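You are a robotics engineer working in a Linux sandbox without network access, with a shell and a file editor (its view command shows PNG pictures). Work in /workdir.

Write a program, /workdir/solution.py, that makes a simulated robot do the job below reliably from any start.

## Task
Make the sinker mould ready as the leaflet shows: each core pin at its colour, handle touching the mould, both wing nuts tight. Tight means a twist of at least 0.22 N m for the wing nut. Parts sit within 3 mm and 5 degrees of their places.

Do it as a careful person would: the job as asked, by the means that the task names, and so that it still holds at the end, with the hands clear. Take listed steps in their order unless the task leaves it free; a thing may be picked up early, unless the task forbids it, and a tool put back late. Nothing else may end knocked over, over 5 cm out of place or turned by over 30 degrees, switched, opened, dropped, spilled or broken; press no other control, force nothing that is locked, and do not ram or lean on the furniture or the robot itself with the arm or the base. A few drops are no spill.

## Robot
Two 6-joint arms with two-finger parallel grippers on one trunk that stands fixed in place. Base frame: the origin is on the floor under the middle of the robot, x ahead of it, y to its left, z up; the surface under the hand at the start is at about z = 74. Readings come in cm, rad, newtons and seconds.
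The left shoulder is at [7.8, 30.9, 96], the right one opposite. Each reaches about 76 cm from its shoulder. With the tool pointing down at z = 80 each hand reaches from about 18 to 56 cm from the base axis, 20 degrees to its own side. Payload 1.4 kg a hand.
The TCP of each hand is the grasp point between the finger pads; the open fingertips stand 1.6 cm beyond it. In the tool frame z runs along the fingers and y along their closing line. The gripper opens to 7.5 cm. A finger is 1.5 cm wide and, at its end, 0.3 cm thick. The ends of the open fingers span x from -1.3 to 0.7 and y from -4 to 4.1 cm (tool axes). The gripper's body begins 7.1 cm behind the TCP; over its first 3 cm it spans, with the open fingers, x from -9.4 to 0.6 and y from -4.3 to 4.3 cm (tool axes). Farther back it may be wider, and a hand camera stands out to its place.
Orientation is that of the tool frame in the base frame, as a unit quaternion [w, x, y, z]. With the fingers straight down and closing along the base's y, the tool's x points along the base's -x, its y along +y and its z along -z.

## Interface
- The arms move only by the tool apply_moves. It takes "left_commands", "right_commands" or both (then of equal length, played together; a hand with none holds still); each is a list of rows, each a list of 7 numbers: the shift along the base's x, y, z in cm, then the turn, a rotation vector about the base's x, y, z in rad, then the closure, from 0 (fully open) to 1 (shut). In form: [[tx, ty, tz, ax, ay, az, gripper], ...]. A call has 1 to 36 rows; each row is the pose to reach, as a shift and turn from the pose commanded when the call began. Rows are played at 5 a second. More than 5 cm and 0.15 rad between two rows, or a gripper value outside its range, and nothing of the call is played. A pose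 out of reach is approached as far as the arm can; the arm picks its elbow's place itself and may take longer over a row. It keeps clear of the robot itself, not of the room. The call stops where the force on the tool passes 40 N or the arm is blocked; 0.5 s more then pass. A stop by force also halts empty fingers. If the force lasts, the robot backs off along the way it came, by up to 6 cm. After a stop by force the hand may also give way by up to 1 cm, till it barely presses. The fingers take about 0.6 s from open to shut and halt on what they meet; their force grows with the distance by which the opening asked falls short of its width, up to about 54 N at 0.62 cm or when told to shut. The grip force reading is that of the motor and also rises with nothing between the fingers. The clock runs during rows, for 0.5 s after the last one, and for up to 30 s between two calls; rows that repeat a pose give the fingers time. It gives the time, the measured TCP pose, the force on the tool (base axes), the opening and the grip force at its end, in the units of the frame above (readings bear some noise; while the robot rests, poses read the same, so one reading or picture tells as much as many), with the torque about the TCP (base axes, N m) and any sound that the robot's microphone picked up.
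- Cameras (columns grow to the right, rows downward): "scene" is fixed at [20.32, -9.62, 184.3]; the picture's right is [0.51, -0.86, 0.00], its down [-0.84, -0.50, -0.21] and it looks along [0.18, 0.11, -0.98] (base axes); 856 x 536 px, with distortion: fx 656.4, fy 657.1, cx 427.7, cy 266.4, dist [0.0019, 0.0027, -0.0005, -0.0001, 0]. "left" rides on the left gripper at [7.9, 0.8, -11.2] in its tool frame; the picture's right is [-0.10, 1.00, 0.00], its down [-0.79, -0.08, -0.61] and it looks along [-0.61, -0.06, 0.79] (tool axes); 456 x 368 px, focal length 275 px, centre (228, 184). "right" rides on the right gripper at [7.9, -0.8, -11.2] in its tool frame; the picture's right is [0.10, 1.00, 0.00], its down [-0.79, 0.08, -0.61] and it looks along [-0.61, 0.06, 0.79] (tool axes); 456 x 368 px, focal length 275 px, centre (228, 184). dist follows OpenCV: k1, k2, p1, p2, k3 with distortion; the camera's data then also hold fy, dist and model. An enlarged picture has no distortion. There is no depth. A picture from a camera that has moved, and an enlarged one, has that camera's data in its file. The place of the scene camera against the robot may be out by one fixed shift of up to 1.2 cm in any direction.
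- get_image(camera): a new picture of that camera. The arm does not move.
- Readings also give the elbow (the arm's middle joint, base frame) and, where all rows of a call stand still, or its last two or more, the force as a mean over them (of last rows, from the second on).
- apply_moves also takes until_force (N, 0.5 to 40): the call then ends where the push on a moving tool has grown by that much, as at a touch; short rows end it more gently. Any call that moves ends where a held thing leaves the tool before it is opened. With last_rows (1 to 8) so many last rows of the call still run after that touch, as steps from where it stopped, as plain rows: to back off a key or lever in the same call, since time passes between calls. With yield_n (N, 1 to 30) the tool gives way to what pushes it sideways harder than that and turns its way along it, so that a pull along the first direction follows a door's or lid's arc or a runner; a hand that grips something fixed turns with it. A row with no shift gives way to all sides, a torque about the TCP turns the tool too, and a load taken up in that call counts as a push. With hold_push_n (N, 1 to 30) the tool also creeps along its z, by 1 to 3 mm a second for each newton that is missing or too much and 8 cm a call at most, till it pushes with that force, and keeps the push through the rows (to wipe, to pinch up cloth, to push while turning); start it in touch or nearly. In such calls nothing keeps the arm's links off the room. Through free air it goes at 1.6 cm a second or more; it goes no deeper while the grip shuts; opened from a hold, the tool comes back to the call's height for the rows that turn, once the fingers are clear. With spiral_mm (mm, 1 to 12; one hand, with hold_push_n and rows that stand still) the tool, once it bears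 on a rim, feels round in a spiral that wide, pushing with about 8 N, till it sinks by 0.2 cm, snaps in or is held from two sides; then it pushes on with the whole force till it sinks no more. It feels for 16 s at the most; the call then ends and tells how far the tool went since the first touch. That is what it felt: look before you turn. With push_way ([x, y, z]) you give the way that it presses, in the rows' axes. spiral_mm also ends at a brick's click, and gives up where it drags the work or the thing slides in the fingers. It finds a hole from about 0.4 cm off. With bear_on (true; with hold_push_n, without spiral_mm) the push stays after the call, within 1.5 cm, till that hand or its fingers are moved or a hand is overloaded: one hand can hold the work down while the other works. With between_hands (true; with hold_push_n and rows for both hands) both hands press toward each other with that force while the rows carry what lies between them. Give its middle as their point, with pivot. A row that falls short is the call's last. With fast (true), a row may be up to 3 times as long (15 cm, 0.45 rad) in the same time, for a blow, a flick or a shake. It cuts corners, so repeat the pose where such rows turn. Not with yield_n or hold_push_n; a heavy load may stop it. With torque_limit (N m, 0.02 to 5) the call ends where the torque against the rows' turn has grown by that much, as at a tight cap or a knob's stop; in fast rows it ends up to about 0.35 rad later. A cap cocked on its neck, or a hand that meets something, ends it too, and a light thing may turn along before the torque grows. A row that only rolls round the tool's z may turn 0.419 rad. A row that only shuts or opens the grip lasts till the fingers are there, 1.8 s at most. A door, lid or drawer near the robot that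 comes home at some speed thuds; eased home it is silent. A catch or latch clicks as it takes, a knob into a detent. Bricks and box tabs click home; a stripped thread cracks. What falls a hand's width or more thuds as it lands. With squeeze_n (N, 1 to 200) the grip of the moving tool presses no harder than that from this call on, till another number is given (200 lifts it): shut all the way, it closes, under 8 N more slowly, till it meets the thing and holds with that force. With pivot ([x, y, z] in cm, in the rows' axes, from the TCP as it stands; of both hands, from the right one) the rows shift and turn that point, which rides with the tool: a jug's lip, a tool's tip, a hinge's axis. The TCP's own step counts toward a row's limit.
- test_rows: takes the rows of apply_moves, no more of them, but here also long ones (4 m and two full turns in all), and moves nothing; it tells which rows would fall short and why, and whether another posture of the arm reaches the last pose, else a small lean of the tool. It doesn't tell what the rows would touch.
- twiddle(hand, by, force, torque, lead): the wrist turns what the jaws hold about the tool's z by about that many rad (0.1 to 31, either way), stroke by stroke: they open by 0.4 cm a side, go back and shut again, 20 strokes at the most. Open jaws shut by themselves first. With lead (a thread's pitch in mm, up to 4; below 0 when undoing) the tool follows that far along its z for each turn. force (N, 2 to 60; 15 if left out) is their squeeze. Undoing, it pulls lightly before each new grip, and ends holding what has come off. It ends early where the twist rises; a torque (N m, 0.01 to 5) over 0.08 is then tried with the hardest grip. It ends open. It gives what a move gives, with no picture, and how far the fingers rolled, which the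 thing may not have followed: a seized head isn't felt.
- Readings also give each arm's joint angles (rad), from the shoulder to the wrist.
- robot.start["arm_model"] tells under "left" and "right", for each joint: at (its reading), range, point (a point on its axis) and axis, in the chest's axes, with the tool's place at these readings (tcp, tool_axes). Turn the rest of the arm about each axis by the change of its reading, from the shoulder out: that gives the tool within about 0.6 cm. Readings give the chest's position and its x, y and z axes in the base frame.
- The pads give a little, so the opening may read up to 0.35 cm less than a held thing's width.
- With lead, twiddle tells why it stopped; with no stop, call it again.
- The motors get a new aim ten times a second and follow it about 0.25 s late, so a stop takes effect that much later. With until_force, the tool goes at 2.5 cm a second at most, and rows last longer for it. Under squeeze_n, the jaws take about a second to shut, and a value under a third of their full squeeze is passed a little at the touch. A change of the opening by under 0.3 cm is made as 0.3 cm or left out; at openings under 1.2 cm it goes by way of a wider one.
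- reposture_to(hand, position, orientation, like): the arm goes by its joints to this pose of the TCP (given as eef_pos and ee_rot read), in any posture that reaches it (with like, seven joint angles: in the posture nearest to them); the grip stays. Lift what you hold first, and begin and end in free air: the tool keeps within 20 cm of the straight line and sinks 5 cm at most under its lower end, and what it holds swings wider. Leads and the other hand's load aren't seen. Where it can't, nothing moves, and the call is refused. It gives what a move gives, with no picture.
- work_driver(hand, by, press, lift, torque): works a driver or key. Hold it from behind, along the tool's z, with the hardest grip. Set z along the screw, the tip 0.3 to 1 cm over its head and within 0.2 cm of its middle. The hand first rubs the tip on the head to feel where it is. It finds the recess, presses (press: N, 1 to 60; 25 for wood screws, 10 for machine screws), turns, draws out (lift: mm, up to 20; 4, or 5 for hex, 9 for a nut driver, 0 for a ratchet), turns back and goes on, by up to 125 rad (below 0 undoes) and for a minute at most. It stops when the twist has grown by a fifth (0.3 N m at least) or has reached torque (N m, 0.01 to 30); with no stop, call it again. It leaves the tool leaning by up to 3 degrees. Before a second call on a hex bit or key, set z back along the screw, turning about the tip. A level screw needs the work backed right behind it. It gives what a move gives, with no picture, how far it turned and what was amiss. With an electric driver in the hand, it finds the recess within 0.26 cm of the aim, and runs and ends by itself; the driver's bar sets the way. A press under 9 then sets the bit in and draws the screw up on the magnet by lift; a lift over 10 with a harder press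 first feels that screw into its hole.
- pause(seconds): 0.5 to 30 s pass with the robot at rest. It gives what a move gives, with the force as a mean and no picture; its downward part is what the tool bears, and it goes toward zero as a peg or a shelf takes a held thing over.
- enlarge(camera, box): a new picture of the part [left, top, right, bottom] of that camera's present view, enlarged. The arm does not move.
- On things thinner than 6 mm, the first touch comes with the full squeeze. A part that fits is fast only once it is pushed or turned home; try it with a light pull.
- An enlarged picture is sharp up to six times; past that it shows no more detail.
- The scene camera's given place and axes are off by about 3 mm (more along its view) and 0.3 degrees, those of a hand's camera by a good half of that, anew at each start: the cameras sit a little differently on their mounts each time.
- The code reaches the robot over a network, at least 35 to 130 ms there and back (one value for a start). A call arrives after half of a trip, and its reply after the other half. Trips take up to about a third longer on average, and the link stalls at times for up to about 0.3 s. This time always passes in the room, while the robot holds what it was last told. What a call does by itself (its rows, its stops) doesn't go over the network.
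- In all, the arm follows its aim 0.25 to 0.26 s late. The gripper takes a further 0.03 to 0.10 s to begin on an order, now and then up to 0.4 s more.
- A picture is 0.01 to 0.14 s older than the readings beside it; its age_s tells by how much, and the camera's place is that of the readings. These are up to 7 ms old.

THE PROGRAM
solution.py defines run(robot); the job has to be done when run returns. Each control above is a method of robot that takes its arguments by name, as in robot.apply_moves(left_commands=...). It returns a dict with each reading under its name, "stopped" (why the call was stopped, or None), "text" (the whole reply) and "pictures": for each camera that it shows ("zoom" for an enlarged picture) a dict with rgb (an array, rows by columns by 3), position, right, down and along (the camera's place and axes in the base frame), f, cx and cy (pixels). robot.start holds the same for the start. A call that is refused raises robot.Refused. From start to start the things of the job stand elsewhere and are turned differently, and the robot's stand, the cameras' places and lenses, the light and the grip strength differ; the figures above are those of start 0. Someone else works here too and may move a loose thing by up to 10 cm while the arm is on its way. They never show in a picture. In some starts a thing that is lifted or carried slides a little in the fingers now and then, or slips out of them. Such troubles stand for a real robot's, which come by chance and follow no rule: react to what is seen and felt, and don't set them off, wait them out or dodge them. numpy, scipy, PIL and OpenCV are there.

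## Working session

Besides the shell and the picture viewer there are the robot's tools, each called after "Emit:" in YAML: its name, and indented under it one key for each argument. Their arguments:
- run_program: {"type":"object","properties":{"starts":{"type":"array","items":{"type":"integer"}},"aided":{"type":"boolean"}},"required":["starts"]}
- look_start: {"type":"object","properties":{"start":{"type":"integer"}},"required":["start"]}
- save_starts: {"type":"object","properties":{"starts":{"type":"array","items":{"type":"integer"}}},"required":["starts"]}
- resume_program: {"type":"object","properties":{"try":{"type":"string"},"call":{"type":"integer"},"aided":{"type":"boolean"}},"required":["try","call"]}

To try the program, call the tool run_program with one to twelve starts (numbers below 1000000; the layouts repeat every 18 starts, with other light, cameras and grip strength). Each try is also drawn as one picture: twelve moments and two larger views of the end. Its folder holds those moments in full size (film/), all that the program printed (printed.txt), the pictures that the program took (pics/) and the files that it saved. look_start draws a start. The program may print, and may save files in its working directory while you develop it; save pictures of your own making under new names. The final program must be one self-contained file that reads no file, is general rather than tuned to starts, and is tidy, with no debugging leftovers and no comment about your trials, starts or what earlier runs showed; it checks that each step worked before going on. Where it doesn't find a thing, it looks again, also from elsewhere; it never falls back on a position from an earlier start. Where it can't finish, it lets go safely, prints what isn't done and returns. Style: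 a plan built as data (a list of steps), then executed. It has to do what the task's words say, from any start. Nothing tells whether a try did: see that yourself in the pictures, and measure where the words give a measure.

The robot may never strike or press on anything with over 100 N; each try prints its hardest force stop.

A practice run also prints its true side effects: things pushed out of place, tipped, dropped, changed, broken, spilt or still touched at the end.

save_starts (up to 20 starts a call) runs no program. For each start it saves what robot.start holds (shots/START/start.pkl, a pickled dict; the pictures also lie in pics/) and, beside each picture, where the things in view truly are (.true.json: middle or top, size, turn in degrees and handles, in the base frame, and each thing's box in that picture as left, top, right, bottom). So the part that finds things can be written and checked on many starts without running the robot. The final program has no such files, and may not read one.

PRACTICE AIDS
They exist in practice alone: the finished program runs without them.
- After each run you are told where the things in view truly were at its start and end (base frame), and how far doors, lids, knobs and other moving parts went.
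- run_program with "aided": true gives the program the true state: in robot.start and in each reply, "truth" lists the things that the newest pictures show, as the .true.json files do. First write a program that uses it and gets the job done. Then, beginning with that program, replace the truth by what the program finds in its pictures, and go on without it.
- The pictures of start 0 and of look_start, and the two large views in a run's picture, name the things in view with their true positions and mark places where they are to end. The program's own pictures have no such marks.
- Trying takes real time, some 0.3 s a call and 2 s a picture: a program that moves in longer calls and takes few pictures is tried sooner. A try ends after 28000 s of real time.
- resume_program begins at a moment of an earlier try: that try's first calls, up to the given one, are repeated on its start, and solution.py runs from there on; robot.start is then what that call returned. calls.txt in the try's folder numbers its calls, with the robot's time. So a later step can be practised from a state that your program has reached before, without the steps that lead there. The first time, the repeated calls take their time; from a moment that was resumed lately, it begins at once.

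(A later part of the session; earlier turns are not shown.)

```bash
cd /workdir/dev; cat p50_cell.py p70_parts.py
```

```text
# ---------------------------------------------------------------- arms and their calibration

LOWEST = np.radians([-100, -60, -70, -130, -80, -114])
HIGHEST = np.radians([100, 100, 80, -8, 80, 114])
SPARE = rad(3.5)
STIFFNESS = vec(80, 80, 80, 10, 10, 10)
FRICTION = np.radians([0.9, 1.75, 1.0, 0.72, 0.85, 0.68])
PULSE_GAIN = vec(1.0, 0.9, 0.65, 0.62, 0.65, 0.61)
PULSE_SCATTER = np.radians([0.08, 0.15, 0.2, 0.12, 0.07, 0.08])
BACKLASH = np.radians([0.15, 0.04, 0, 0.08, 0.15, 0.18])
SAG = np.radians([0, 0.07, 0.2, 0.4, 0, 0])
WANDER = rad(0.06)
JAWS, HEAVY = 7.5, 0.2


class Trouble(Exception):
    """A step did not come off."""


class Stopped(Trouble):
    """The robot ended a move early."""


class Belief:
    """A Kalman filter over the errors of both arms and the places of the fixtures."""

    def __init__(self):
        self.x, self.P = np.zeros(0), np.zeros((0, 0))

    def add(self, values, sigma):
        n = len(self.x)
        self.x, self.P = np.r_[self.x, values], np.pad(self.P, (0, len(values)))
        self.P[n:, n:] = np.diag(np.square(sigma))
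        return slice(n, len(self.x))

    def fade(self, part, keep, sigma):
        self.x[part] *= keep
        self.P[part] *= keep
        self.P[:, part] *= keep
        self.loosen(part, sigma * math.sqrt(1 - keep ** 2))

    def loosen(self, part, sigma):
        self.P[part, part] += np.eye(part.stop - part.start) * np.square(sigma)

    def update(self, model, fitted):
        """model() gives where a thing should appear and how that moves with the state; fitted is where it did."""
        soften = np.linalg.inv(np.eye(6) + fitted.information @ spread_of(0.012, 0.04))
        H, pull, before = soften @ fitted.information, soften @ fitted.pull, self.x.copy()
        for _ in range(3):
            T, A = model()
            gain = self.P @ A.T @ np.linalg.inv(np.eye(6) + H @ A @ self.P @ A.T)
            self.x = before + gain @ (H @ (gap(fitted.T, T) + A @ (self.x - before)) + pull)
        P = self.P - gain @ H @ A @ self.P
        self.P = (P + P.T) / 2


def carried(offset):
    """Takes the nudge of a frame to that of a frame fixed to it at this offset."""
    A = np.eye(6)
    A[:3, 3:] = np.cross(np.eye(3), offset).T
    return A


def turned_by(R):
    return np.kron(np.eye(2), R[:3, :3])


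class Arm:
    def __init__(self, robot, belief, hand):
        self.robot, self.belief, self.hand = robot, belief, hand
        self.offset = belief.add(np.zeros(6), np.full(6, rad(2.2)))
        self.sag = belief.add(SAG, 0.4 * SAG + 1e-6)
        self.local = belief.add(np.zeros(6), np.full(6, WANDER))
        self.mount = belief.add(np.zeros(6), [0.18] * 3 + [rad(0.3)] * 3)
        self.closure, self.payload, self.slack = 0.0, 0.0, np.zeros(6)
        self.threshold, self.drag = np.array([FRICTION, FRICTION]), 0.7 * np.array([FRICTION, FRICTION])
        self.q = self.aim = None
        self.read(robot.start)
        picture = robot.start['pictures'][hand]
        U, _, V = np.linalg.svd(np.array([picture['right'], picture['down'], picture['along']]).T)
        self.lens = inv(forward(hand, self.q)[0]) @ frame(picture['position'], U @ V)

    # What the readings say.

    def read(self, reply):
        hand, s = self.hand, SIDE[self.hand]
        j, (w, x, y, z) = reply[hand + '_joint angles'], reply[hand + '_ee_rot']
        q = vec(-s * j[0], j[1], j[3] - math.pi / 2, j[4] - math.pi / 2, s * (j[5] - math.pi / 2), -s * j[6])
        T = frame(reply[hand + '_eef_pos'], Rotation.from_quat([x, y, z, w]).as_matrix())
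        J, weight = jacobian(hand, q), 1 / np.repeat([0.005, 0.0008], 3) ** 2
        q = q + np.linalg.solve(J.T @ (J * weight[:, None]) + np.eye(6) / 0.0004 ** 2, J.T @ (weight * gap(T, forward(hand, q)[0])))
        if self.q is not None:
            step = q - self.q
            self.slack = np.clip(self.slack - step, -BACKLASH, BACKLASH)
            self.belief.fade(self.local, math.exp(-math.sqrt(norm(step) / 0.2)), WANDER)
            self.belief.loosen(self.offset, rad(0.02) * math.sqrt(norm(step)))
        self.q, self.width, self.load = q, reply[hand + '_gripper_width'], gravity(hand, q, self.payload)
        self.force, self.torque, self.reply = vec(*reply[hand + '_force']), vec(*reply[hand + '_wrist_torque']), reply
        return reply

    def error(self, load=None):
        x = self.belief.x
        return x[self.offset] + x[self.sag] * (self.load if load is None else load) + x[self.local]

    def tool(self):
        """Where the tool truly is."""
        return forward(self.hand, self.q + self.error() + self.slack)[0]

    def joints_for(self, T):
        """The joint readings at which the tool truly is at T."""
        q = inverse(self.hand, T)[0]
        return q - self.error(gravity(self.hand, q, self.payload))

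    def eye(self):
        """The camera in the tool frame."""
        return nudge(self.lens, self.belief.x[self.mount])

    def camera(self):
        return self.tool() @ self.eye()

    def camera_slope(self):
        """The camera's frame, and its nudge for a change of the belief."""
        tool, A = self.tool(), np.zeros((6, len(self.belief.x)))
        camera = tool @ self.eye()
        J = carried(camera[:3, 3] - tool[:3, 3]) @ jacobian(self.hand, self.q + self.error())
        A[:, self.offset], A[:, self.sag], A[:, self.local], A[:, self.mount] = J, J * self.load, J, turned_by(tool)
        return camera, A

    # Pictures.

    def picture(self):
        self.wide = View(self.robot.get_image(camera=self.hand)['pictures'][self.hand], self.camera())
        return self.wide

    def zoom(self, at, size):
        """An enlarged picture that spans size cm round a point."""
        view = self.wide.moved(self.camera())
        half = view.size * np.clip(size * view.f / norm(at - view.camera[:3, 3]) / view.size[1], 1 / 6, 0.8) / 2
        middle = np.clip(view.project(at), half, view.size - half)
        reply = self.robot.enlarge(camera=self.hand, box=[int(round(v)) for v in (*(middle - half), *(middle + half))])
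        return View(reply['pictures']['zoom'], self.camera())

    def gripper(self):
        return make_gripper(round(self.width, 2)), self.tool()

    def check_mount(self, view):
        """Corrects the camera's place on the hand from where the fingers show."""
        shape, eye = self.gripper()[0], self.eye()
        view = view.moved(eye)

        def model():
            A = np.zeros((6, len(self.belief.x)))
            A[:, self.mount] = -carried(-eye[:3, 3])
            return eye @ inv(self.eye()), A

        A = model()[1]
        fitted = fit([view], shape, np.eye(4), A @ self.belief.P @ A.T + spread_of(0.02, 0.05), start=slide(view, shape, np.eye(4), 8)[0])
        if fitted.quality > 0.6:
            self.belief.update(model, fitted._replace(information=fitted.information / 4, pull=fitted.pull / 4))

    # Motion.

    def offset_for(self, force, torque=(0, 0, 0), q=None):
        """How far the joints are aimed past their places for the tool to exert a force (N) and a torque (N m)."""
        return jacobian(self.hand, self.q if q is None else q).T @ np.r_[np.asarray(force) / 100, torque] / STIFFNESS

    def holding(self, q):
        """The aim that leaves the joints at rest at q."""
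        return q + self.offset_for(EZ * 9.81 * self.payload, q=q) if self.payload else q

    def order(self, control, **arguments):
        try:
            return self.read(control(**arguments))
        except self.robot.Refused as refusal:
            raise Trouble('the robot refused a move: %s' % refusal) from None

    def resync(self):
        """Sets the robot's commanded pose, which can't be read, to a known one. The hand must be in free air."""
        aim = np.clip(self.holding(self.q), LOWEST, HIGHEST)
        T = forward(self.hand, aim)[0]
        x, y, z, w = Rotation.from_matrix(T[:3, :3]).as_quat()
        self.order(self.robot.reposture_to, hand=self.hand, position=T[:3, 3].tolist(), orientation=[w, x, y, z])
        self.aim = aim

    def aim_here(self):
        """Takes the strain off the joints."""
        self.play([self.holding(self.q)])

    def spaced(self, path, shift, turn):
        """The joint angles that follow the path's first, with more put between where a step is longer than so."""
        steps = []
        for a, b in zip(path, path[1:]):
            way = gap(forward(self.hand, b)[0], forward(self.hand, a)[0])
            n = int(max(norm(way[:3]) / shift, norm(way[3:]) / turn, abs(b - a).max() / turn)) + 1
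            steps += [a + (b - a) * (i + 1) / n for i in range(n)]
        return steps

    def play(self, aims, **options):
        """Plays joint aims as rows. After a stop the commanded pose is taken to be where the arm is."""
        aims = np.clip(aims, LOWEST - SPARE, HIGHEST + SPARE)
        aims = self.spaced([self.aim, *aims], *((4.5, 0.14) if options else (14, 0.42)))
        for first in range(0, len(aims), 36):
            origin, part = forward(self.hand, self.aim)[0], aims[first:first + 36]
            rows = [[*gap(forward(self.hand, aim)[0], origin).tolist(), float(self.closure)] for aim in part]
            reply = self.order(self.robot.apply_moves, **{self.hand + '_commands': rows}, fast=not options, **options)
            self.aim = self.q if reply['stopped'] else part[-1]
            if reply['stopped']:
                raise Stopped(reply['stopped'])
            if 'out of reach' in reply['text']:
                self.resync()
                raise Stopped('the %s arm fell short of its pose' % self.hand)

    def follow(self, path, free=True, **options):
        """Goes through joint angles, leading each joint by its friction, which it learns while it is free."""
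        aims, last = [], self.q
        for q in path:
            pace = np.clip((q - last) / rad(0.25), -1, 1)
            way = (pace > 0).astype(int)
            aims.append(self.holding(q) + pace * self.drag[way, range(6)])
            last = q
        self.play(aims + [aims[-1]] * 2 + [self.holding(last)], **options)
        if free:
            self.drag[way, range(6)] += 0.3 * pace * np.clip(last - self.q, -rad(0.6), rad(0.6))
            self.drag = np.clip(self.drag, 0, 1.5 * FRICTION)

    def line_to(self, T, pace=1.2, free=True):
        """A straight move of the tool."""
        start = self.tool()
        way = gap(T, start)
        n = int(max(norm(way[:3]) / pace, norm(way[3:]) / (0.05 * pace))) + 1
        self.follow([self.joints_for(nudge(start, way * (i + 1) / n)) for i in range(n)], free)

    def swing_to(self, *frames):
        """A move by the joints through these tool frames, slower with a heavy thing."""
        pace = 0.5 if self.payload > HEAVY else 1.0
        path = [self.q] + self.spaced([self.q] + [self.joints_for(T) for T in frames], 3.5 * pace, 0.13 * pace)
        self.follow(path[1:-1] + [0.3 * path[-2] + 0.7 * path[-1], path[-1]])

    def pulse(self, step):
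        """Makes the joints slip by small steps, and learns how much of a push that takes."""
        before, moving, way = self.q, abs(step) > 1e-6, (step > 0).astype(int)
        push = np.sign(step) * (self.threshold[way, range(6)] + np.minimum(abs(step) / PULSE_GAIN, abs(step) + rad(0.8)))
        self.play([self.holding(before) + push * moving] * 2 + [self.holding(before + step)])
        short = np.clip((step - (self.q - before)) * np.sign(step), -rad(0.4), rad(0.4))
        self.threshold[way, range(6)] += 0.35 * short * moving
        self.threshold = np.clip(self.threshold, 0.45 * FRICTION, 1.6 * FRICTION)

    def descent(self, point):
        """The way a point of the tool goes when the shoulder alone lowers the arm."""
        tool, axes = forward(self.hand, self.q + self.error())
        return unit(np.cross(axes[1][1], apply(tool, point) - axes[1][0]))

    def settle(self, T, point=(0, 0, 0), across=0.1, along=0.2, turn=1.5, way=EZ, tries=8):
        """Pulses till a point of the tool is where T puts it, within tolerances across and along a way (cm) and in
        its turn (degrees). Tells how many pulses that took."""
        scale = np.diag(1 / np.r_[across, across, along, np.ones(3) * np.radians(turn)])
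        scale[:3, :3] = scale[:3, :3] @ turn_between(way, EZ * np.sign(way[2]))
        for attempt in range(tries + 1):
            tool = self.tool()
            miss = scale @ np.r_[apply(T, point) - apply(tool, point), gap(T, tool)[3:]]
            if max(norm(miss[:2]), abs(miss[2:]).max()) < 1 or attempt == tries:
                return attempt
            J = scale @ carried(tool[:3, :3] @ vec(*point)) @ jacobian(self.hand, self.q + self.error())
            size, options = (J ** 2).sum(0), []
            for use in itertools.product((0, 1), repeat=6):
                K = J * use
                step = np.linalg.solve(K.T @ K + np.diag(0.002 * size + 100), K.T @ miss)
                scatter = size @ (use * (PULSE_SCATTER + 0.1 * abs(step)) ** 2)
                options.append((norm(miss - K @ step) ** 2 + scatter + 1e3 * (not any(use)), step))
            step = min(options, key=lambda option: option[0])[1]
            self.pulse(step + (np.sign(step) * BACKLASH + self.slack) * (abs(step) > 1e-6))

    def feel(self, force, sweep=0.0):
        """Bears down lightly (N), while the wrist wiggles round by up to sweep degrees."""
        base, push = self.holding(self.q), self.offset_for(-EZ * force)
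        aims = [base + push * t + vec(0, self.drag[1, 1], 0, 0, 0, 0) for t in (0.3, 0.6, 1, 1)]
        for k in range(30 if sweep else 0):
            way = vec(0, 0, 0, math.cos(k * math.pi / 3), math.sin(k * math.pi / 3), 0)
            swing = way * rad(sweep) * min(1, k / 12) + np.clip(3 * way, -1, 1) * self.drag.mean(0)
            aims.append(aims[3] + swing * min(1, (30 - k) / 14))
        self.play(aims + [aims[3]] * 2)

    def haul(self, way):
        """A level move against an unknown load, with a force that grows for as long as the tool lags."""
        start, ahead, force, gone = self.tool(), unit(way), 0.0, 0.0
        for _ in range(int(norm(way)) + 12):
            if gone > norm(way) - 0.4 or force > 28:
                break
            goal = min(gone + 1.2, norm(way))
            q = self.joints_for(shifted(start, goal * ahead))
            aim = q + self.offset_for(force * ahead, q=q) + np.clip((q - self.q) / rad(0.25), -1, 1) * self.drag.mean(0)
            self.play([self.aim + (aim - self.aim) * t for t in (0.35, 0.7, 1, 1)])
            gone = ahead @ gap(self.tool(), start)[:3]
            force += 3 * (goal - gone)
        self.play([(self.aim + self.q) / 2, self.q])

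    def push(self, force, torque=(0, 0, 0)):
        """Builds up a force (N) and a torque (N m) with the tool."""
        base, push = self.holding(self.q), self.offset_for(force, torque)
        base = base + np.sign(push) * self.drag.mean(0) * (abs(push) > rad(0.1))
        self.play([base + push * t for t in (0.2, 0.4, 0.6, 0.8, 1, 1, 1)])

    def rock(self, force, sway):
        """Keeps up a force (N) while adding another one to and fro, which eases what friction holds."""
        base = self.aim
        self.play([base + self.offset_for(sway * way) for way in (0.5, 1, 1, -1, -1) + (1, 1, -1, -1) * 4] + [base] * 2)

    def grip(self, width):
        self.closure = float(np.clip(1 - width / JAWS, 0, 1))
        self.play([self.aim] * 3)
# ---------------------------------------------------------------- loose parts and how to hold them

FLIP = frame(R=rot(EX * math.pi))
SPINS = [frame(R=rot(EZ * a)) for a in np.radians(np.arange(0, 360, 15))]
HUB, TIPS = 1.66, 4.12
PAINTS = {'red': vec(1, -1.5, 0.5, 0, 0), 'yellow': BRASS, 'blue': vec(-1, 0, 1, 0, 0)}

# A pinch: the point between the pads and the closing direction in the part's frame, the width there,
# the depths to which the fingertips may pass that point, and a cost.
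Pinch = namedtuple('Pinch', 'point closing width depths cost')
# A kind of part. alike are the turns that leave it the same. rests are its poses on a level surface, the one in
# which it is fitted first; it finds its way to them from as far off as sway (degrees). leans are other poses.
# It is fitted with one of its pinches; the makeshifts only serve to bring it to the table.
Kind = namedtuple('Kind', 'name shape look mass alike rests sway pinches makeshifts leans', defaults=[[], []])


def all_round(point, width, depths):
    return [Pinch(vec(*point), S[:3, 1], width, depths, 0) for S in SPINS]


def resting(shape, tilt, roll=0.0):
    """The shape's pose on a level surface at z = 0, tipped about its x axis and rolled about its z (degrees)."""
    R = rot(EX * rad(tilt)) @ rot(EZ * rad(roll))
    return frame((0, 0, -(shape.points @ R[2]).min()), R)


def top_pinches():
    pinches = []
    for slant in np.radians([0, 8, -8, 14, -14, 19, -19, 24, -24, 29, -29, 34, -34]):
        c, s = math.cos(slant), abs(math.sin(slant))
        depth = abs(2.8 * s - 0.7 * c) + 0.5 if slant else 0.55
        cost = 0.6 + 3 * abs(abs(slant) - rad(14)) if slant else 0
        pinches += across((0, 0, 0.7), rot(EX * slant)[:, 1], 5.6 * c + 1.4 * s, (depth,), cost)
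    return pinches


def across(point, closing, width, depths, cost):
    """A pinch, with the hand either way round."""
    return [Pinch(vec(*point), way * closing, width, depths, cost) for way in (-1, 1)]


def nut_kind():
    hub = [pinch for a in (0, 12, -12, 24, -24) for pinch in across((0, 0, 0.65), rot(EZ * rad(a))[:, 1], HUB, (0.55,), abs(a) / 60)]
    tips = [pinch for a in (0, 8, -8) for pinch in across((0, 0, 1.27), rot(EZ * rad(a))[:, 0], TIPS, (0.9, 0.65, 0.42), 1 + abs(a) / 10)]
    wings = [pinch for x in (-1.75, 1.75) for pinch in across((x, 0, 1.4), EY, 0.32, (0.6,), 3)]
    rests = [resting(NUT, *turns) for turns in ((0, 0), (90, 0), (90, 20), (90, -20), (128, 0))]
    leans = [resting(NUT, tilt, roll) for tilt in (22, 45, 68, 110, 150, 180) for roll in range(0, 180, 30)]
    return Kind('nut', NUT, BRASS, 0.02, SPINS[::12], rests, 28, hub, tips + wings + across((0, 0, 0.54), EZ, 1.08, (0.5,), 3), leans)


SPOOL = SPINS + [FLIP @ spin for spin in SPINS]
KINDS = {
    'dowel': Kind('dowel', DOWEL, BRASS, 0.02, SPOOL, [resting(DOWEL, 0), resting(DOWEL, 90)], 8,
                  all_round((0, 0, 0.85), 1.0, (0.7, 0.42)) + all_round((0, 0, -0.85), 1.0, (0.7, 0.42)), across((0, 0, 0), EZ, 2.8, (0.42,), 3)),
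    'washer': Kind('washer', WASHER, ANY, 0.01, SPOOL, [resting(WASHER, 0)], 20, all_round((0, 0, 0), 2.2, (0.6, 0.42, 0.2))),
    'nut': nut_kind(),
    'top': Kind('top', TOP, GREY, 0.54, SPINS[:1], [resting(TOP, 0)], 0, top_pinches()),
    **{colour + ' pin': Kind('pin', shape, PAINTS[colour], 0.01, SPINS, [resting(shape, 93)], 4, all_round((0, 0, -1.35), 1.44, (0.65, 0.45)))
       for colour, shape in PINS.items()}}

# The spans of close-ups. That of the washer is wide enough for the two edges of its chamfer to merge.
CLOSE_UPS = {name: 10 if name == 'washer' else 2 * kind.shape.radius + 2.5 for name, kind in KINDS.items()}
STOCK = {name: 1 if name == 'top' else 2 for name in KINDS}


class Part:
    """A loose thing. Its pose is kept against a fixture's, so that it follows corrections of that."""

    def __init__(self, name, anchor, T, spread):
        self.name, self.kind, self.shape, self.home = name, KINDS[name], KINDS[name].shape, False
        self.put(anchor, T, spread)

    def put(self, anchor, T, spread):
        self.anchor, self.local, self.spread = anchor, inv(anchor.T) @ T, spread

    @property
    def T(self):
        return self.anchor.T @ self.local

    def middle(self):
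        return apply(self.T, self.shape.solids[0].middle)


Sighting = namedtuple('Sighting', 'T spread quality count')


def sight(view, others, shape, T, spread, reach=0.0):
    """Fits a part in a view, looking for it up to reach cm to the side."""
    start = None
    if reach:
        pixels = reach * view.f / norm(T[:3, 3] - view.camera[:3, 3])
        start = slide(view, shape, T, pixels, others, max(1.0, pixels / 16))[0]
    fitted = fit([view], shape, T, spread, others, (10, 6, 4, 3, 3), start, 0.4 if shape.radius < 10 else 0.05)
    return Sighting(fitted.T, np.linalg.inv(np.linalg.inv(spread) + fitted.information), fitted.quality, fitted.count)


def righting(kind, rest, T):
    """The least turn that tips a part from its pose T into a pose of rest."""
    ups = np.array([T[:3, :3] @ alike[:3, :3] @ rest[2, :3] for alike in kind.alike])
    return rotvec(turn_between(ups[ups[:, 2].argmax()], EZ))


def standing(shape, R, spot):
    """The shape, turned so, with its lowest point at the height of a spot and its middle over it."""
    return frame(spot - np.r_[R[:2, :3] @ shape.solids[0].middle, (shape.points @ R[2, :3]).min()], R)


def at_rest(kind, rest, T, spot):
    """The pose in which a part comes to rest at a spot from its pose T."""
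    return standing(kind.shape, rot(righting(kind, rest, T)) @ T[:3, :3], spot)


def likely_poses(kind, at):
    """Poses in which a part may lie with its middle over a point of a level surface."""
    return [standing(kind.shape, spin @ rest, at) for rest in kind.rests + kind.leans
            for spin in SPINS[:1 if abs(rest[2, 2]) > 0.99 and kind.alike is SPOOL else None]]


def tool_for(point, closing, lean, depth):
    """The tool frame that holds a point between the pads, leaning about the closing direction.

    The lowest corner of the fingertips passes the point by depth."""
    down = unit(closing * closing[2] - EZ)
    z = rot(-closing * lean) @ down
    s, c = abs(math.sin(lean)), math.cos(lean)
    x = max(0.0, FINGER_FRONT - depth / (s + c)) * min(1.0, abs(lean) / rad(20))
    in_tool = vec(math.copysign(x, lean), 0, FINGER[0, 0] - (depth - (FINGER_FRONT - x) * s) / c)
    R = np.array([np.cross(closing, z), closing, z]).T
    return frame(point - R @ in_tool, R)


def way_out(T):
    """The steepest way up that leads along the fingers' faces."""
    return unit(EZ - T[:3, 1] * T[2, 1])


def strain(arm, T):
    """How awkward a tool frame is for the arm; infinite where it can't take it."""
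    q = inverse(arm.hand, T)[0]
    if q[2] < rad(-62):
        return math.inf
    q = q - arm.error()
    if (q < LOWEST + 0.05).any() or (q > HIGHEST - 0.02).any() or q[2] < rad(-55):
        return math.inf
    return (max(0, -25 - deg(q[2])) / 17) ** 2 + (tilt_of(T @ FLIP) / rad(35)) ** 2 + (q[5] / rad(110)) ** 4 + (q[4] / rad(50)) ** 2


def clearance(T, width, things, floor=TABLE):
    """The least distance of the hand from the table and from (shape, frame) pairs."""
    skin = gripper_skin(round(width, 1))
    P = apply(T, skin[:, :3])
    least = P[:, 2] - floor
    low = P[:, 2] < TABLE + 9
    for shape, at in things:
        if norm(at[:3, 3] - T[:3, 3]) < shape.radius + 16:
            least[low] = np.minimum(least[low], shape.distances(at, P[low]))
    return float((least - skin[:, 3]).min())


def crowding(T, width, things, spare):
    """The cost of the hand's nearness to things, and the opening to use: the widest that has as much room."""
    options = []
    for extra in spare:
        opening = min(width + extra, JAWS)
        room = clearance(T, opening, things)
        options.append((math.inf if room < -0.04 else 3 * max(0.0, 0.4 - room) + 0.4 * (spare[0] - extra), opening))
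        if room > 0.4:
            break
    return min(options)


Move = namedtuple('Move', 'cost arm pick width opening goal release')
HOVER = 3.5


def placings(arm, held, goals, width, things):
    """The best of the (frame, cost) goals for a part held so (its frame in the tool's): cost, goal, opening to let go."""
    ranked = []
    for i, (goal, cost) in enumerate(goals):
        T = goal @ inv(held)
        cost += strain(arm, T) + max(0.0, deg(tilt_of(T @ FLIP)) - 38) / 3 if T[2, 2] < -0.55 else math.inf
        if cost < math.inf and strain(arm, shifted(T, 0.6 * HOVER * EZ)) < math.inf:
            ranked.append((cost, i, T))
    best = (math.inf, None, None)
    for cost, i, T in sorted(ranked, key=lambda r: r[:2]):
        if cost >= best[0]:
            break
        crowd, opening = crowding(T, width, things, (1.4, 0.8))
        middle = goals[i][0][:3, 3]
        sightline = middle + np.outer(np.arange(2, 6, 0.4), unit(apply(T, arm.eye()[:3, 3]) - middle))
        crowd += 2 * max(0.0, 0.6 - min(shape.distances(at, sightline).min() for shape, at in things))
        if cost + crowd < best[0]:
            best = (cost + crowd, goals[i][0], opening)
    return best


def best_move(arms, kind, pose, goals, things, bound=math.inf, firm=False):
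    """The cheapest way for one of the arms to take a part from its pose to a goal.

    goals gives the (frame, cost) pairs for a way of holding the part."""
    picks = []
    for pinch in kind.pinches + kind.makeshifts * (not firm):
        closing = pose[:3, :3] @ pinch.closing
        if abs(closing[2]) > 0.65:
            continue
        for lean in np.radians([-42, -35, -25, -12, 0, 8, 16, 24, 30, 36, 42, 46]):
            for rank, depth in enumerate(pinch.depths):
                T = tool_for(apply(pose, pinch.point), closing, lean, depth)
                for arm in arms:
                    cost = strain(arm, T) + pinch.cost + 0.5 * rank
                    if cost < bound and T[2, 2] < -0.6:
                        picks.append((cost, len(picks), arm, T, pinch))
    best, known = None, {}
    for cost, _, arm, T, pinch in sorted(picks, key=lambda p: p[:2]):
        if cost >= bound:
            break
        held = inv(T) @ pose
        key = (arm.hand, pinch.width, *np.round(held[:3, :3] if kind.name == 'top' else held[:3, 2], 2).ravel(), *np.round(held[:3, 3], 1))
        if key not in known:
            known[key] = placings(arm, held, goals(held), pinch.width, things), held
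        cost += known[key][0][0]
        if cost >= bound or strain(arm, shifted(T, HOVER * way_out(T))) == math.inf:
            continue
        if clearance(T, pinch.width + 0.2, [(kind.shape, pose)], 0) < -0.02:
            continue
        crowd, opening = crowding(T, pinch.width, things, (2.4, 1.7, 1.1))
        if cost + crowd < bound:
            (_, goal, release), like = known[key]
            bound = cost + crowd
            best = Move(bound, arm, T, pinch.width, opening, goal @ inv(like) @ held, release)
    return best


def set_downs(kind, rest, spot, seat, held):
    """The (frame, cost) goals from which a part that is held so comes to a rest at a spot, the liker its seat the better."""
    tip, goals = righting(kind, rest, DOWN @ held[:3, :3]), []
    for sway in {min(norm(tip), rad(kind.sway) * share) for share in (0, 0.5, 1)}:
        R = rot(tip - unit(tip) * sway) @ DOWN @ held[:3, :3]
        for spin in SPINS:
            pose = standing(kind.shape, spin[:3, :3] @ R, spot)
            axis = 0 if kind.name == 'top' else 2
            askew = 1 - pose[:3, axis] @ seat[:3, axis] if kind.name in ('top', 'pin') else 0
            goals.append((pose, 4 * askew + 1.2 * (sway / rad(kind.sway + 1)) ** 2))
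    return goals


Route = namedtuple('Route', 'cost move stop')
STOP = 4.0


def best_route(arms, kind, pose, seats, spots, things, stops, bound=math.inf):
    """The cheapest way to one of the (frame, cost) seats with up to so many stops on the table: its cost and first move,
    and the pose in which the part lies after that if it is a stop."""
    move = best_move(arms, kind, pose, lambda held: seats, things, bound, firm=True)
    best = move and Route(move.cost, move, None)
    for spot in spots if 0 < stops <= len(kind.rests) else []:
        bound, rest = best.cost if best else bound, kind.rests[stops - 1]
        move = best_move(arms, kind, pose, functools.partial(set_downs, kind, rest, spot, seats[0][0]), things, bound - STOP - 1)
        if move:
            stop = at_rest(kind, rest, move.goal, spot)
            onward = best_route(arms, kind, stop, seats, spots, things, stops - 1, bound - STOP - move.cost)
            best = Route(move.cost + STOP + onward.cost, move, stop) if onward else best
    return best
```

```bash
cd /workdir/dev; cat p80_work.py
```

```text
# ---------------------------------------------------------------- looking at the bench

SURVEY = ((44, 20, 99, -15, 15), (44, 40, 99, 10, 15), (36, 42, 98, 15, 3), (37, 16, 98, -25, 3))
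LOOK_AGAIN = ((50, 30, 97, 0, 22), (44, 8, 95, -35, 20), (38, 50, 97, 35, 10), (28, 28, 95, 0, 0), (28, 8, 93, -45, 0))
PARK = (27, 48, 97, 30, 5)
TRAVEL = 87.0


class OutOfSight(Trouble):
    """No camera can be brought to look at a place."""


class Bench:
    """The arms, and what is known of the things before them."""

    def __init__(self, robot):
        self.robot, self.belief = robot, Belief()
        self.arms = {hand: Arm(robot, self.belief, hand) for hand in SIDE}
        self.mould = Fixture(self.belief, 'mould', MOULD, TABLE + BLOCK)
        self.pin_board = Fixture(self.belief, 'pin board', PIN_BOARD, TABLE)
        self.clamp_board = Fixture(self.belief, 'clamp board', CLAMP_BOARD, TABLE)
        self.fixtures = (self.mould, self.pin_board, self.clamp_board)
        self.parts, self.active, self.holding, self.held = [], None, None, None
        self.last_seen, self.origins, self.leaflet = vec(45, 0, TABLE), {}, flat(85, 0, TABLE, -math.pi / 2)

    def things(self, but=None):
        """(shape, frame) of all that is known, bar one thing and what is in the hand."""
        known = [f for f in self.fixtures if f.found] + [p for p in self.parts if p is not self.holding]
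        return [(thing.shape, thing.T) for thing in known if thing is not but]

    def obstacles(self, but=None):
        return self.things(but) + [(LEAFLET, self.leaflet)]

    def in_view(self, arm, but=None):
        """All that may hide a thing from the arm's camera."""
        carried_along = [(self.holding.shape, arm.tool() @ self.held)] if self.holding not in (None, but) else []
        return [arm.gripper()] + carried_along + self.things(but)

    def first_solid(self, points, but=None):
        """The first of the points that lies in the table or in one of the large things."""
        inside = [shape.distances(T, points) <= 0 for shape, T in self.things(but) if shape.radius > 10]
        return points[np.any(inside + [points[:, 2] <= TABLE], axis=0).argmax()]

    def floor_under(self, point, but=None):
        """The height of the surface under a point."""
        column = np.outer(np.arange(TABLE + 4.625, TABLE - 0.1, -0.05), EZ) + point * (1, 1, 0)
        return float(np.median([self.first_solid(column + 0.6 * S[:3, 0], but)[2] for S in SPINS[::5]])) + 0.025

    def nearest_fixture(self, point):
        return min((f for f in self.fixtures if f.found), key=lambda f: norm(f.T[:3, 3] - point))

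    # Getting about.

    def raised(self, arm, T):
        """T at travelling height, drawn in toward the shoulder as far as it has to be. A heavy thing is kept low and near."""
        heavy, inward = arm.payload > HEAVY, (shoulder(arm.hand) - T[:3, 3]) * (1, 1, 0)
        T = shifted(T, max(0.0, TRAVEL - 2 * heavy - T[2, 3]) * EZ)
        for d in np.array([0, 0.7, 1.5, 2.5, 4]) + heavy * np.clip(norm(inward) - 48, 0, 5):
            if strain(arm, shifted(T, d * unit(inward))) < math.inf:
                return shifted(T, d * unit(inward))
        return T

    def park(self, arm):
        arm.swing_to(self.raised(arm, arm.tool()), posed(arm.hand, *PARK))
        if self.active is arm:
            self.active = None

    def travel(self, arm, T):
        """Brings the arm to T over everything, once the other arm is out of the way."""
        if self.active not in (None, arm):
            self.park(self.active)
        self.active = arm
        start = arm.tool()
        way = gap(T, start)
        near = norm(way[:2]) < 1.5 and norm(way[3:]) < 0.2
        via = [self.raised(arm, end) for end in (start, T) if end[2, 3] < TRAVEL - (3 if arm.payload > HEAVY else 0.5) and not near]
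        arm.swing_to(*via, T)

    def vantage(self, arm, point, distance, bearing=0.0):
        """A tool frame from which the camera has a clear view of a point, turned by about bearing degrees."""
        to = point - shoulder(arm.hand)
        options = []
        for turn, lean, far in itertools.product((0, 20, -20), (0, 10, 20, 30, 40), (0, 3, 7, 12)):
            R = rot(EZ * (math.atan2(to[1], to[0]) + rad(bearing + turn))) @ rot(-EY * rad(lean)) @ DOWN
            T = frame(point - R @ (arm.eye()[:3, 3] + (distance + far) * vec(-0.35, 0, 0.94)), R)
            if T[2, 3] > TABLE + 9.5:
                options.append((strain(arm, T) + far / 4 + abs(turn) / 20, len(options), T))
        for cost, _, T in sorted(options, key=lambda option: option[:2]):
            if cost < math.inf and clearance(T, arm.width, self.obstacles()) > 1:
                return cost, T
        return math.inf, None

    def go_and_see(self, point, distance, bearing=0.0, arm=None):
        """Takes a picture of a point with the arm that does it best, and returns that arm."""
        options = [(*self.vantage(a, point, distance, bearing), a) for a in ([arm] if arm else self.arms.values())]
        cost, T, arm = min(options, key=lambda option: option[0] + (option[2] is not self.active))
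        if cost == math.inf:
            raise OutOfSight('no view of %s' % np.round(point))
        self.travel(arm, T)
        self.look(arm)
        return arm

    # Fixtures.

    def look(self, arm, close=None):
        """Takes a picture, and corrects the belief by the fixtures in it. Tells which of them it saw.

        close is a point and a size for an enlarged picture as well."""
        views = [arm.picture()] + ([arm.zoom(*close)] if close else [])
        arm.views, seen = views, []
        for fixture in sorted(self.fixtures, key=lambda f: norm(f.T[:3, 3] - arm.tool()[:3, 3])):
            if fixture.found and (not seen or arm.tool()[2, 3] > TRAVEL):
                fitted = fixture.measure(arm, views, self.in_view(arm, fixture))
                if fitted:
                    fixture.accept(arm, fitted)
                    seen.append(fixture)
        return seen

    def overview(self, arm):
        """The arm's last picture, with a mask of what the hand hides."""
        view = arm.wide.moved(arm.camera())
        return view, cv2.dilate(silhouette(view, *arm.gripper()), np.ones((7, 7)))

    def survey(self, arm, poses):
        """Overviews from above."""
        pictures = []
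        for pose in poses:
            self.travel(arm, posed(arm.hand, *pose))
            self.look(arm)
            arm.check_mount(arm.wide)
            pictures.append(self.overview(arm))
        return pictures

    def sweeps(self, near):
        """Sets of overviews, taken as they are asked for: first round a point, then of the whole bench."""
        with contextlib.suppress(OutOfSight):
            yield [self.overview(self.go_and_see(near, 32, bearing)) for bearing in (30, -30)]
        for poses in (SURVEY, LOOK_AGAIN):
            for arm in sorted(self.arms.values(), key=lambda a: -SIDE[a.hand] * near[1]):
                yield self.survey(arm, poses)

    def locate(self, fixture, arm, pictures):
        """Finds a fixture in the pictures and makes sure of it from nearer by."""
        taken = [f.T for f in self.fixtures if f.found and f is not fixture]

        def free(x, y):
            return functools.reduce(np.logical_and, [np.hypot(x - T[0, 3], y - T[1, 3]) > 18 for T in taken], x > 32)

        guesses = [sketch_search(view, hidden, SKETCHES[fixture.name], fixture.z, free) for view, hidden in pictures]
        for _, guess in sorted(guesses, key=lambda g: -g[0])[:3]:
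            fixture.found = False
            T = self.vantage(arm, guess[:3, 3], 36)[1]
            if T is None:
                continue
            self.travel(arm, T)
            view = arm.picture()
            guess = sketch_search(*self.overview(arm), SKETCHES[fixture.name], fixture.z, free)[1]
            fits = []
            for turn in (0, 4, -4, 8, -8):
                fixture.forget(guess @ flat(0, 0, 0, rad(turn)))
                fits.append(fixture.measure(arm, [view], self.in_view(arm, fixture)))
            fitted = max(filter(None, fits), key=lambda f: f.quality * math.sqrt(f.count), default=None)
            if fitted and fitted.count > 90:
                fixture.forget(fitted.T)
                fixture.accept(arm, fitted)
                return True
        return False

    def find(self, arm, *fixtures):
        """Searches for fixtures with this arm, and with the other and from other sides if need be."""
        for poses in (SURVEY, LOOK_AGAIN):
            for seeker in sorted(self.arms.values(), key=lambda a: a is not arm):
                pictures = self.survey(seeker, poses)
                for fixture in fixtures:
                    if not fixture.found and self.locate(fixture, seeker, pictures):
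                        self.calibrate(seeker, fixture)
                if all(fixture.found for fixture in fixtures):
                    return
        raise Trouble('the %s could not be found' % next(f.name for f in fixtures if not f.found))

    def calibrate(self, arm, fixture):
        """Looks at a fixture from several sides."""
        for x, distance, bearing in ((0, 30, 40), (6, 19, 0), (0, 26, -40), (-6, 19, 10)):
            with contextlib.suppress(OutOfSight):
                self.go_and_see(apply(fixture.T, (x, 0, 0)), distance, bearing, arm)

    def find_leaflet(self):
        """Finds the leaflet that stands behind the mould, so that the hands keep off it."""
        self.leaflet = self.mould.T @ frame((0, 15, -BLOCK))
        for bearing in (0, 25, -25):
            arm = self.go_and_see(apply(self.mould.T, (0, 9, 0)), 40, bearing)
            view, hidden = self.overview(arm)
            T = sketch_search(view, hidden, SKETCHES['leaflet'], TABLE, lambda x, y: (x > self.mould.T[0, 3]) & (abs(y) < 40))[1]
            seen = sight(view, self.in_view(arm), LEAFLET, T, spread_of((1.5, 1.5, 0.2), (0.3, 0.3, 4)), 1.5)
            if seen.quality > 0.6 and seen.count > 50:
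                self.leaflet = seen.T
                return

    def check_fixtures(self, fixtures):
        """Searches anew for those of the fixtures that do not show where they were."""
        for fixture in fixtures:
            looks = (self.go_and_see(fixture.T[:3, 3], 32, bearing) for bearing in (0, 30, -30))
            if not fixture.found or not any(fixture.measure(arm, arm.views, self.in_view(arm, fixture)) for arm in looks):
                fixture.found = False
                self.find(self.active, fixture)

    # Loose parts.

    def add_part(self, name, T, spread):
        self.parts.append(Part(name, self.nearest_fixture(T[:3, 3]), T, spread))
        return self.parts[-1]

    def settled(self, part, seen):
        """The sighting, put right by the surface that the part rests on if it lies in a pose of rest."""
        T, floor = seen.T, self.floor_under(apply(seen.T, part.shape.solids[0].middle), part)
        for rest in part.kind.rests:
            tip = righting(part.kind, rest, T)
            miss = vec(floor + rest[2, 3] - T[2, 3], tip[0], tip[1])
            S = seen.spread[2:5, 2:5] + np.diag([0.12, rad(2), rad(2)]) ** 2
            if miss @ np.linalg.solve(S, miss) < 12:
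                gain = seen.spread[:, 2:5] @ np.linalg.inv(S)
                return seen._replace(T=nudge(T, gain @ miss), spread=seen.spread - gain @ seen.spread[2:5])
        return seen

    def close_up(self, arm, part):
        view = arm.zoom(part.middle(), CLOSE_UPS[part.name]) if part.shape.radius < 10 else arm.wide.moved(arm.camera())
        return view, self.in_view(arm, part)

    def observe(self, arm, part, reach=0.7):
        """Corrects a part's pose from where the arm last looked. Tells whether the part is there."""
        view, others = self.close_up(arm, part)
        spread = part.spread + part.anchor.doubt(arm, part.middle())
        seen = sight(view, others, part.shape, part.T, spread, reach)
        if seen.quality < 0.75:
            wider = sight(view, others, part.shape, part.T, spread + spread_of(0.4, 2), reach + 0.7)
            seen = wider if wider.quality > seen.quality + 0.12 else seen
        if seen.quality < 0.55 or seen.count < 20:
            return False
        part.put(part.anchor, *self.settled(part, seen)[:2])
        return True

    def leads(self, pictures, name, near):
        """Points of surfaces over which a part of this name may show, bar known things; the most promising first."""
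        found, look = [], KINDS[name].look
        for view, hidden in pictures:
            alike = [(part.shape, part.T) for part in self.parts if part.kind.look is look]
            for shape, T in alike + [(LEAFLET, self.leaflet)]:
                hidden = hidden | cv2.dilate(silhouette(view, shape, T), np.ones((9, 9)))
            if name == 'top':
                sketched = sketch_search(view, hidden | silhouette(view, MOULD, self.mould.T), SKETCHES['top'], TABLE, lambda x, y: x > 20, 90)
                guesses = [sketched] + [(0.8, T) for T in stripes(view, hidden, TABLE + 1)]
                marks = [(score, view.project(T[:3, 3] + TOP_THICK * EZ)) for score, T in guesses]
            else:
                marks = rings(view, hidden) if name == 'washer' else spots(view, hidden, look)
            for strength, pixel in marks:
                ray = view.on_level(pixel, TABLE + 0.8) - view.camera[:3, 3]
                point = self.first_solid(view.camera[:3, 3] - 0.8 * EZ + np.outer(np.linspace(0.5, 1.01, 120), ray))
                x, y, _ = apply(inv(self.mould.T), point)
                label = name not in ('top', 'washer') and abs(x) < 10 and abs(y + 6.8) < 2.2
                if not label and 20 < point[0] < 82 and abs(point[1]) < 72:
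                    found.append((strength / (1 + norm((point - near)[:2]) / 30), point))
        points = [part.middle() for part in self.parts if part.kind.look is look]
        known = len(points)
        for _, point in sorted(found, key=lambda f: -f[0]):
            if all(norm((point - other)[:2]) > (2 if i < known else 3) for i, other in enumerate(points)):
                points.append(point)
        return points[known:]

    def guesses(self, arm, point, names):
        """A view round a point of a surface, and the likeliest (name, pose) of a part that lies there."""
        if names == ['top']:
            view, hidden = self.overview(arm)
            T = sketch_search(view, hidden, SKETCHES['top'], point[2], lambda x, y: np.hypot(x - point[0], y - point[1]) < 10, 90)[1]
            poses = [T @ flat(x, 0, 0, turn) for x in (0, 3, -3) for turn in (0, math.pi)]
            tips = [frame((0, -2.8, 0.9), rot(EX * rad(angle))) @ frame((0, 2.8, -0.9)) for angle in (0, 22, -22)]
            poses += [T @ tip for z in (0.5, 3, 5.5) for T in stripes(view, hidden, TABLE + z) for tip in tips if norm((T[:3, 3] - point)[:2]) < 13]
            return view, [('top', T) for T in poses]
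        view = arm.zoom(point + 0.8 * EZ, max(CLOSE_UPS[name] for name in names) + 2)
        ranked = [(score, name, T) for name in names
                  for score, T in match(view, KINDS[name].shape, KINDS[name].look, likely_poses(KINDS[name], point), 2.2)]
        return view, [(name, T) for _, name, T in sorted(ranked, key=lambda r: -r[0])[:10]]

    def recognise(self, point, names):
        """Looks at a place from two sides, and gives the part of one of these names that lies there, or None."""
        arm, views, guesses, large = None, [], [], names == ['top']
        for bearing in (28, -28):
            if guesses and not large:
                point = apply(guesses[0][1], KINDS[guesses[0][0]].shape.solids[0].middle)
            point = vec(*point[:2], self.floor_under(point))
            arm = self.go_and_see(point, 34 if large else 18, bearing, arm)
            view, likely = self.guesses(arm, point, names)
            guesses += [(name, T, len(views)) for name, T in likely]
            views.append((view, self.in_view(arm)))
        best, found = 0.0, None
        for name, T, first in guesses:
            shape, seen, fits = KINDS[name].shape, Sighting(T, spread_of((1.0, 1.0, 1.0 if large else 0.5), 15), 0, 0), []
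            for turn, reach in enumerate((1.3 if large else 0.2, 1.3, 1.0, 1.0)):
                seen = sight(*views[(first + turn) % 2], shape, seen.T, seen.spread + spread_of(0.15, 0.5), reach)
                fits.append(seen)
            score, count = fits[2].quality * fits[3].quality, fits[2].count + fits[3].count
            likely = (score > 0.5 and count > 400 if large else score > 0.3) and apply(seen.T, shape.points)[:, 2].min() > TABLE - 1
            if likely and score * math.sqrt(count) > best:
                best, found = score * math.sqrt(count), (name, seen)
        if found is None:
            return None
        part = self.add_part(found[0], found[1].T, found[1].spread)
        part.put(part.anchor, *self.settled(part, found[1])[:2])
        return part

    def loose(self, name):
        return [part for part in self.parts if part.name == name and not part.home]

    def missing(self, name):
        return STOCK[name] - sum(part.name == name for part in self.parts)

    def hunt(self, name, near, count):
        """Searches the bench, beginning near a point, for so many more parts of this name."""
        look, left = KINDS[name].look, self.missing(name) - count
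        for pictures in self.sweeps(near) if count else ():
            for point in self.leads(pictures, name, near)[:4]:
                if all(norm((point - p.middle())[:2]) > 2 for p in self.parts if p.kind.look is look):
                    with contextlib.suppress(OutOfSight):
                        self.recognise(point, [other for other in KINDS if KINDS[other].look is look and self.missing(other)])
                if self.missing(name) <= left:
                    return

    def refind(self, part):
        """Forgets a part's pose, and looks for it afresh: where it was, then all round."""
        self.parts.remove(part)
        self.last_seen = part.middle()
        with contextlib.suppress(OutOfSight):
            if self.recognise(self.last_seen, [part.name]):
                return
        self.hunt(part.name, self.last_seen, 1)

    def expect(self, arm, name, T, spread):
        """The part, if it shows where it is kept."""
        part = self.add_part(name, T, spread)
        if not self.observe(arm, part):
            self.parts.remove(part)

    def stock_pins(self):
        board = self.pin_board
        for slots in (SLOTS[:3], SLOTS[3:]):
            arm = self.go_and_see(board.T[:3, :3] @ vec(slots[1][0, 3], -2, 2) + board.T[:3, 3], 24, arm=self.arms['left'])
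            for slot in slots:
                handle = apply(board.T @ slot, np.outer(np.linspace(-2.5, -0.6, 9), EZ))
                colour = paint_at(arm.wide.moved(arm.camera()), handle)
                if colour:
                    self.expect(arm, colour + ' pin', board.T @ slot, spread_of((0.1, 0.3, 0.1), 2, board.T))
        arm = self.go_and_see(apply(board.T, (0, 6, 2)), 22, arm=self.arms['left'])
        for at in HOLDERS:
            self.expect(arm, 'dowel', board.T @ frame(at + 1.4 * EZ), spread_of((0.08, 0.08, 0.03), 2))

    def stock_clamps(self):
        board = self.clamp_board
        arm = self.go_and_see(apply(board.T, (-3, 1, 2)), 30, arm=self.arms['right'])
        self.expect(arm, 'top', board.T @ TOP_REST, spread_of((0.4, 0.4, 0.1), (0.5, 0.5, 2)))
        for at in WASHER_PEGS:
            self.expect(arm, 'washer', board.T @ frame(at), spread_of(0.1, 1))

    def read_labels(self):
        """The colour of each groove's label."""
        for bearing in (0, 25, -25):
            arm = self.go_and_see(apply(self.mould.T, (0, -5, -2)), 26, bearing)
            face = np.array([(x, y, 0) for x in np.linspace(-1.1, 1.1, 9) for y in (-0.55, -0.3, 0, 0.3)])
            colours = [paint_at(arm.wide.moved(arm.camera()), apply(self.mould.T, label_place(i) + face)) for i in range(6)]
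            if all(colours):
                return colours
        raise Trouble('the labels could not be read')

    def take_stock(self):
        """Finds the fixtures and the parts, and gives the labels' colours."""
        left, right = self.arms['left'], self.arms['right']
        self.parts = []
        for arm in (left, right):
            arm.resync()
            self.park(arm)
        self.find(right, self.mould, self.clamp_board)
        self.find_leaflet()
        colours = self.read_labels()
        self.stock_clamps()
        self.find(left, self.pin_board)
        self.calibrate(left, self.mould)
        self.origins = {fixture.name: fixture.T for fixture in self.fixtures}
        self.stock_pins()
        for name, kind in KINDS.items():
            self.hunt(name, (self.pin_board if kind.name in ('dowel', 'pin') else self.clamp_board).T[:3, 3], self.missing(name))
        return colours
```

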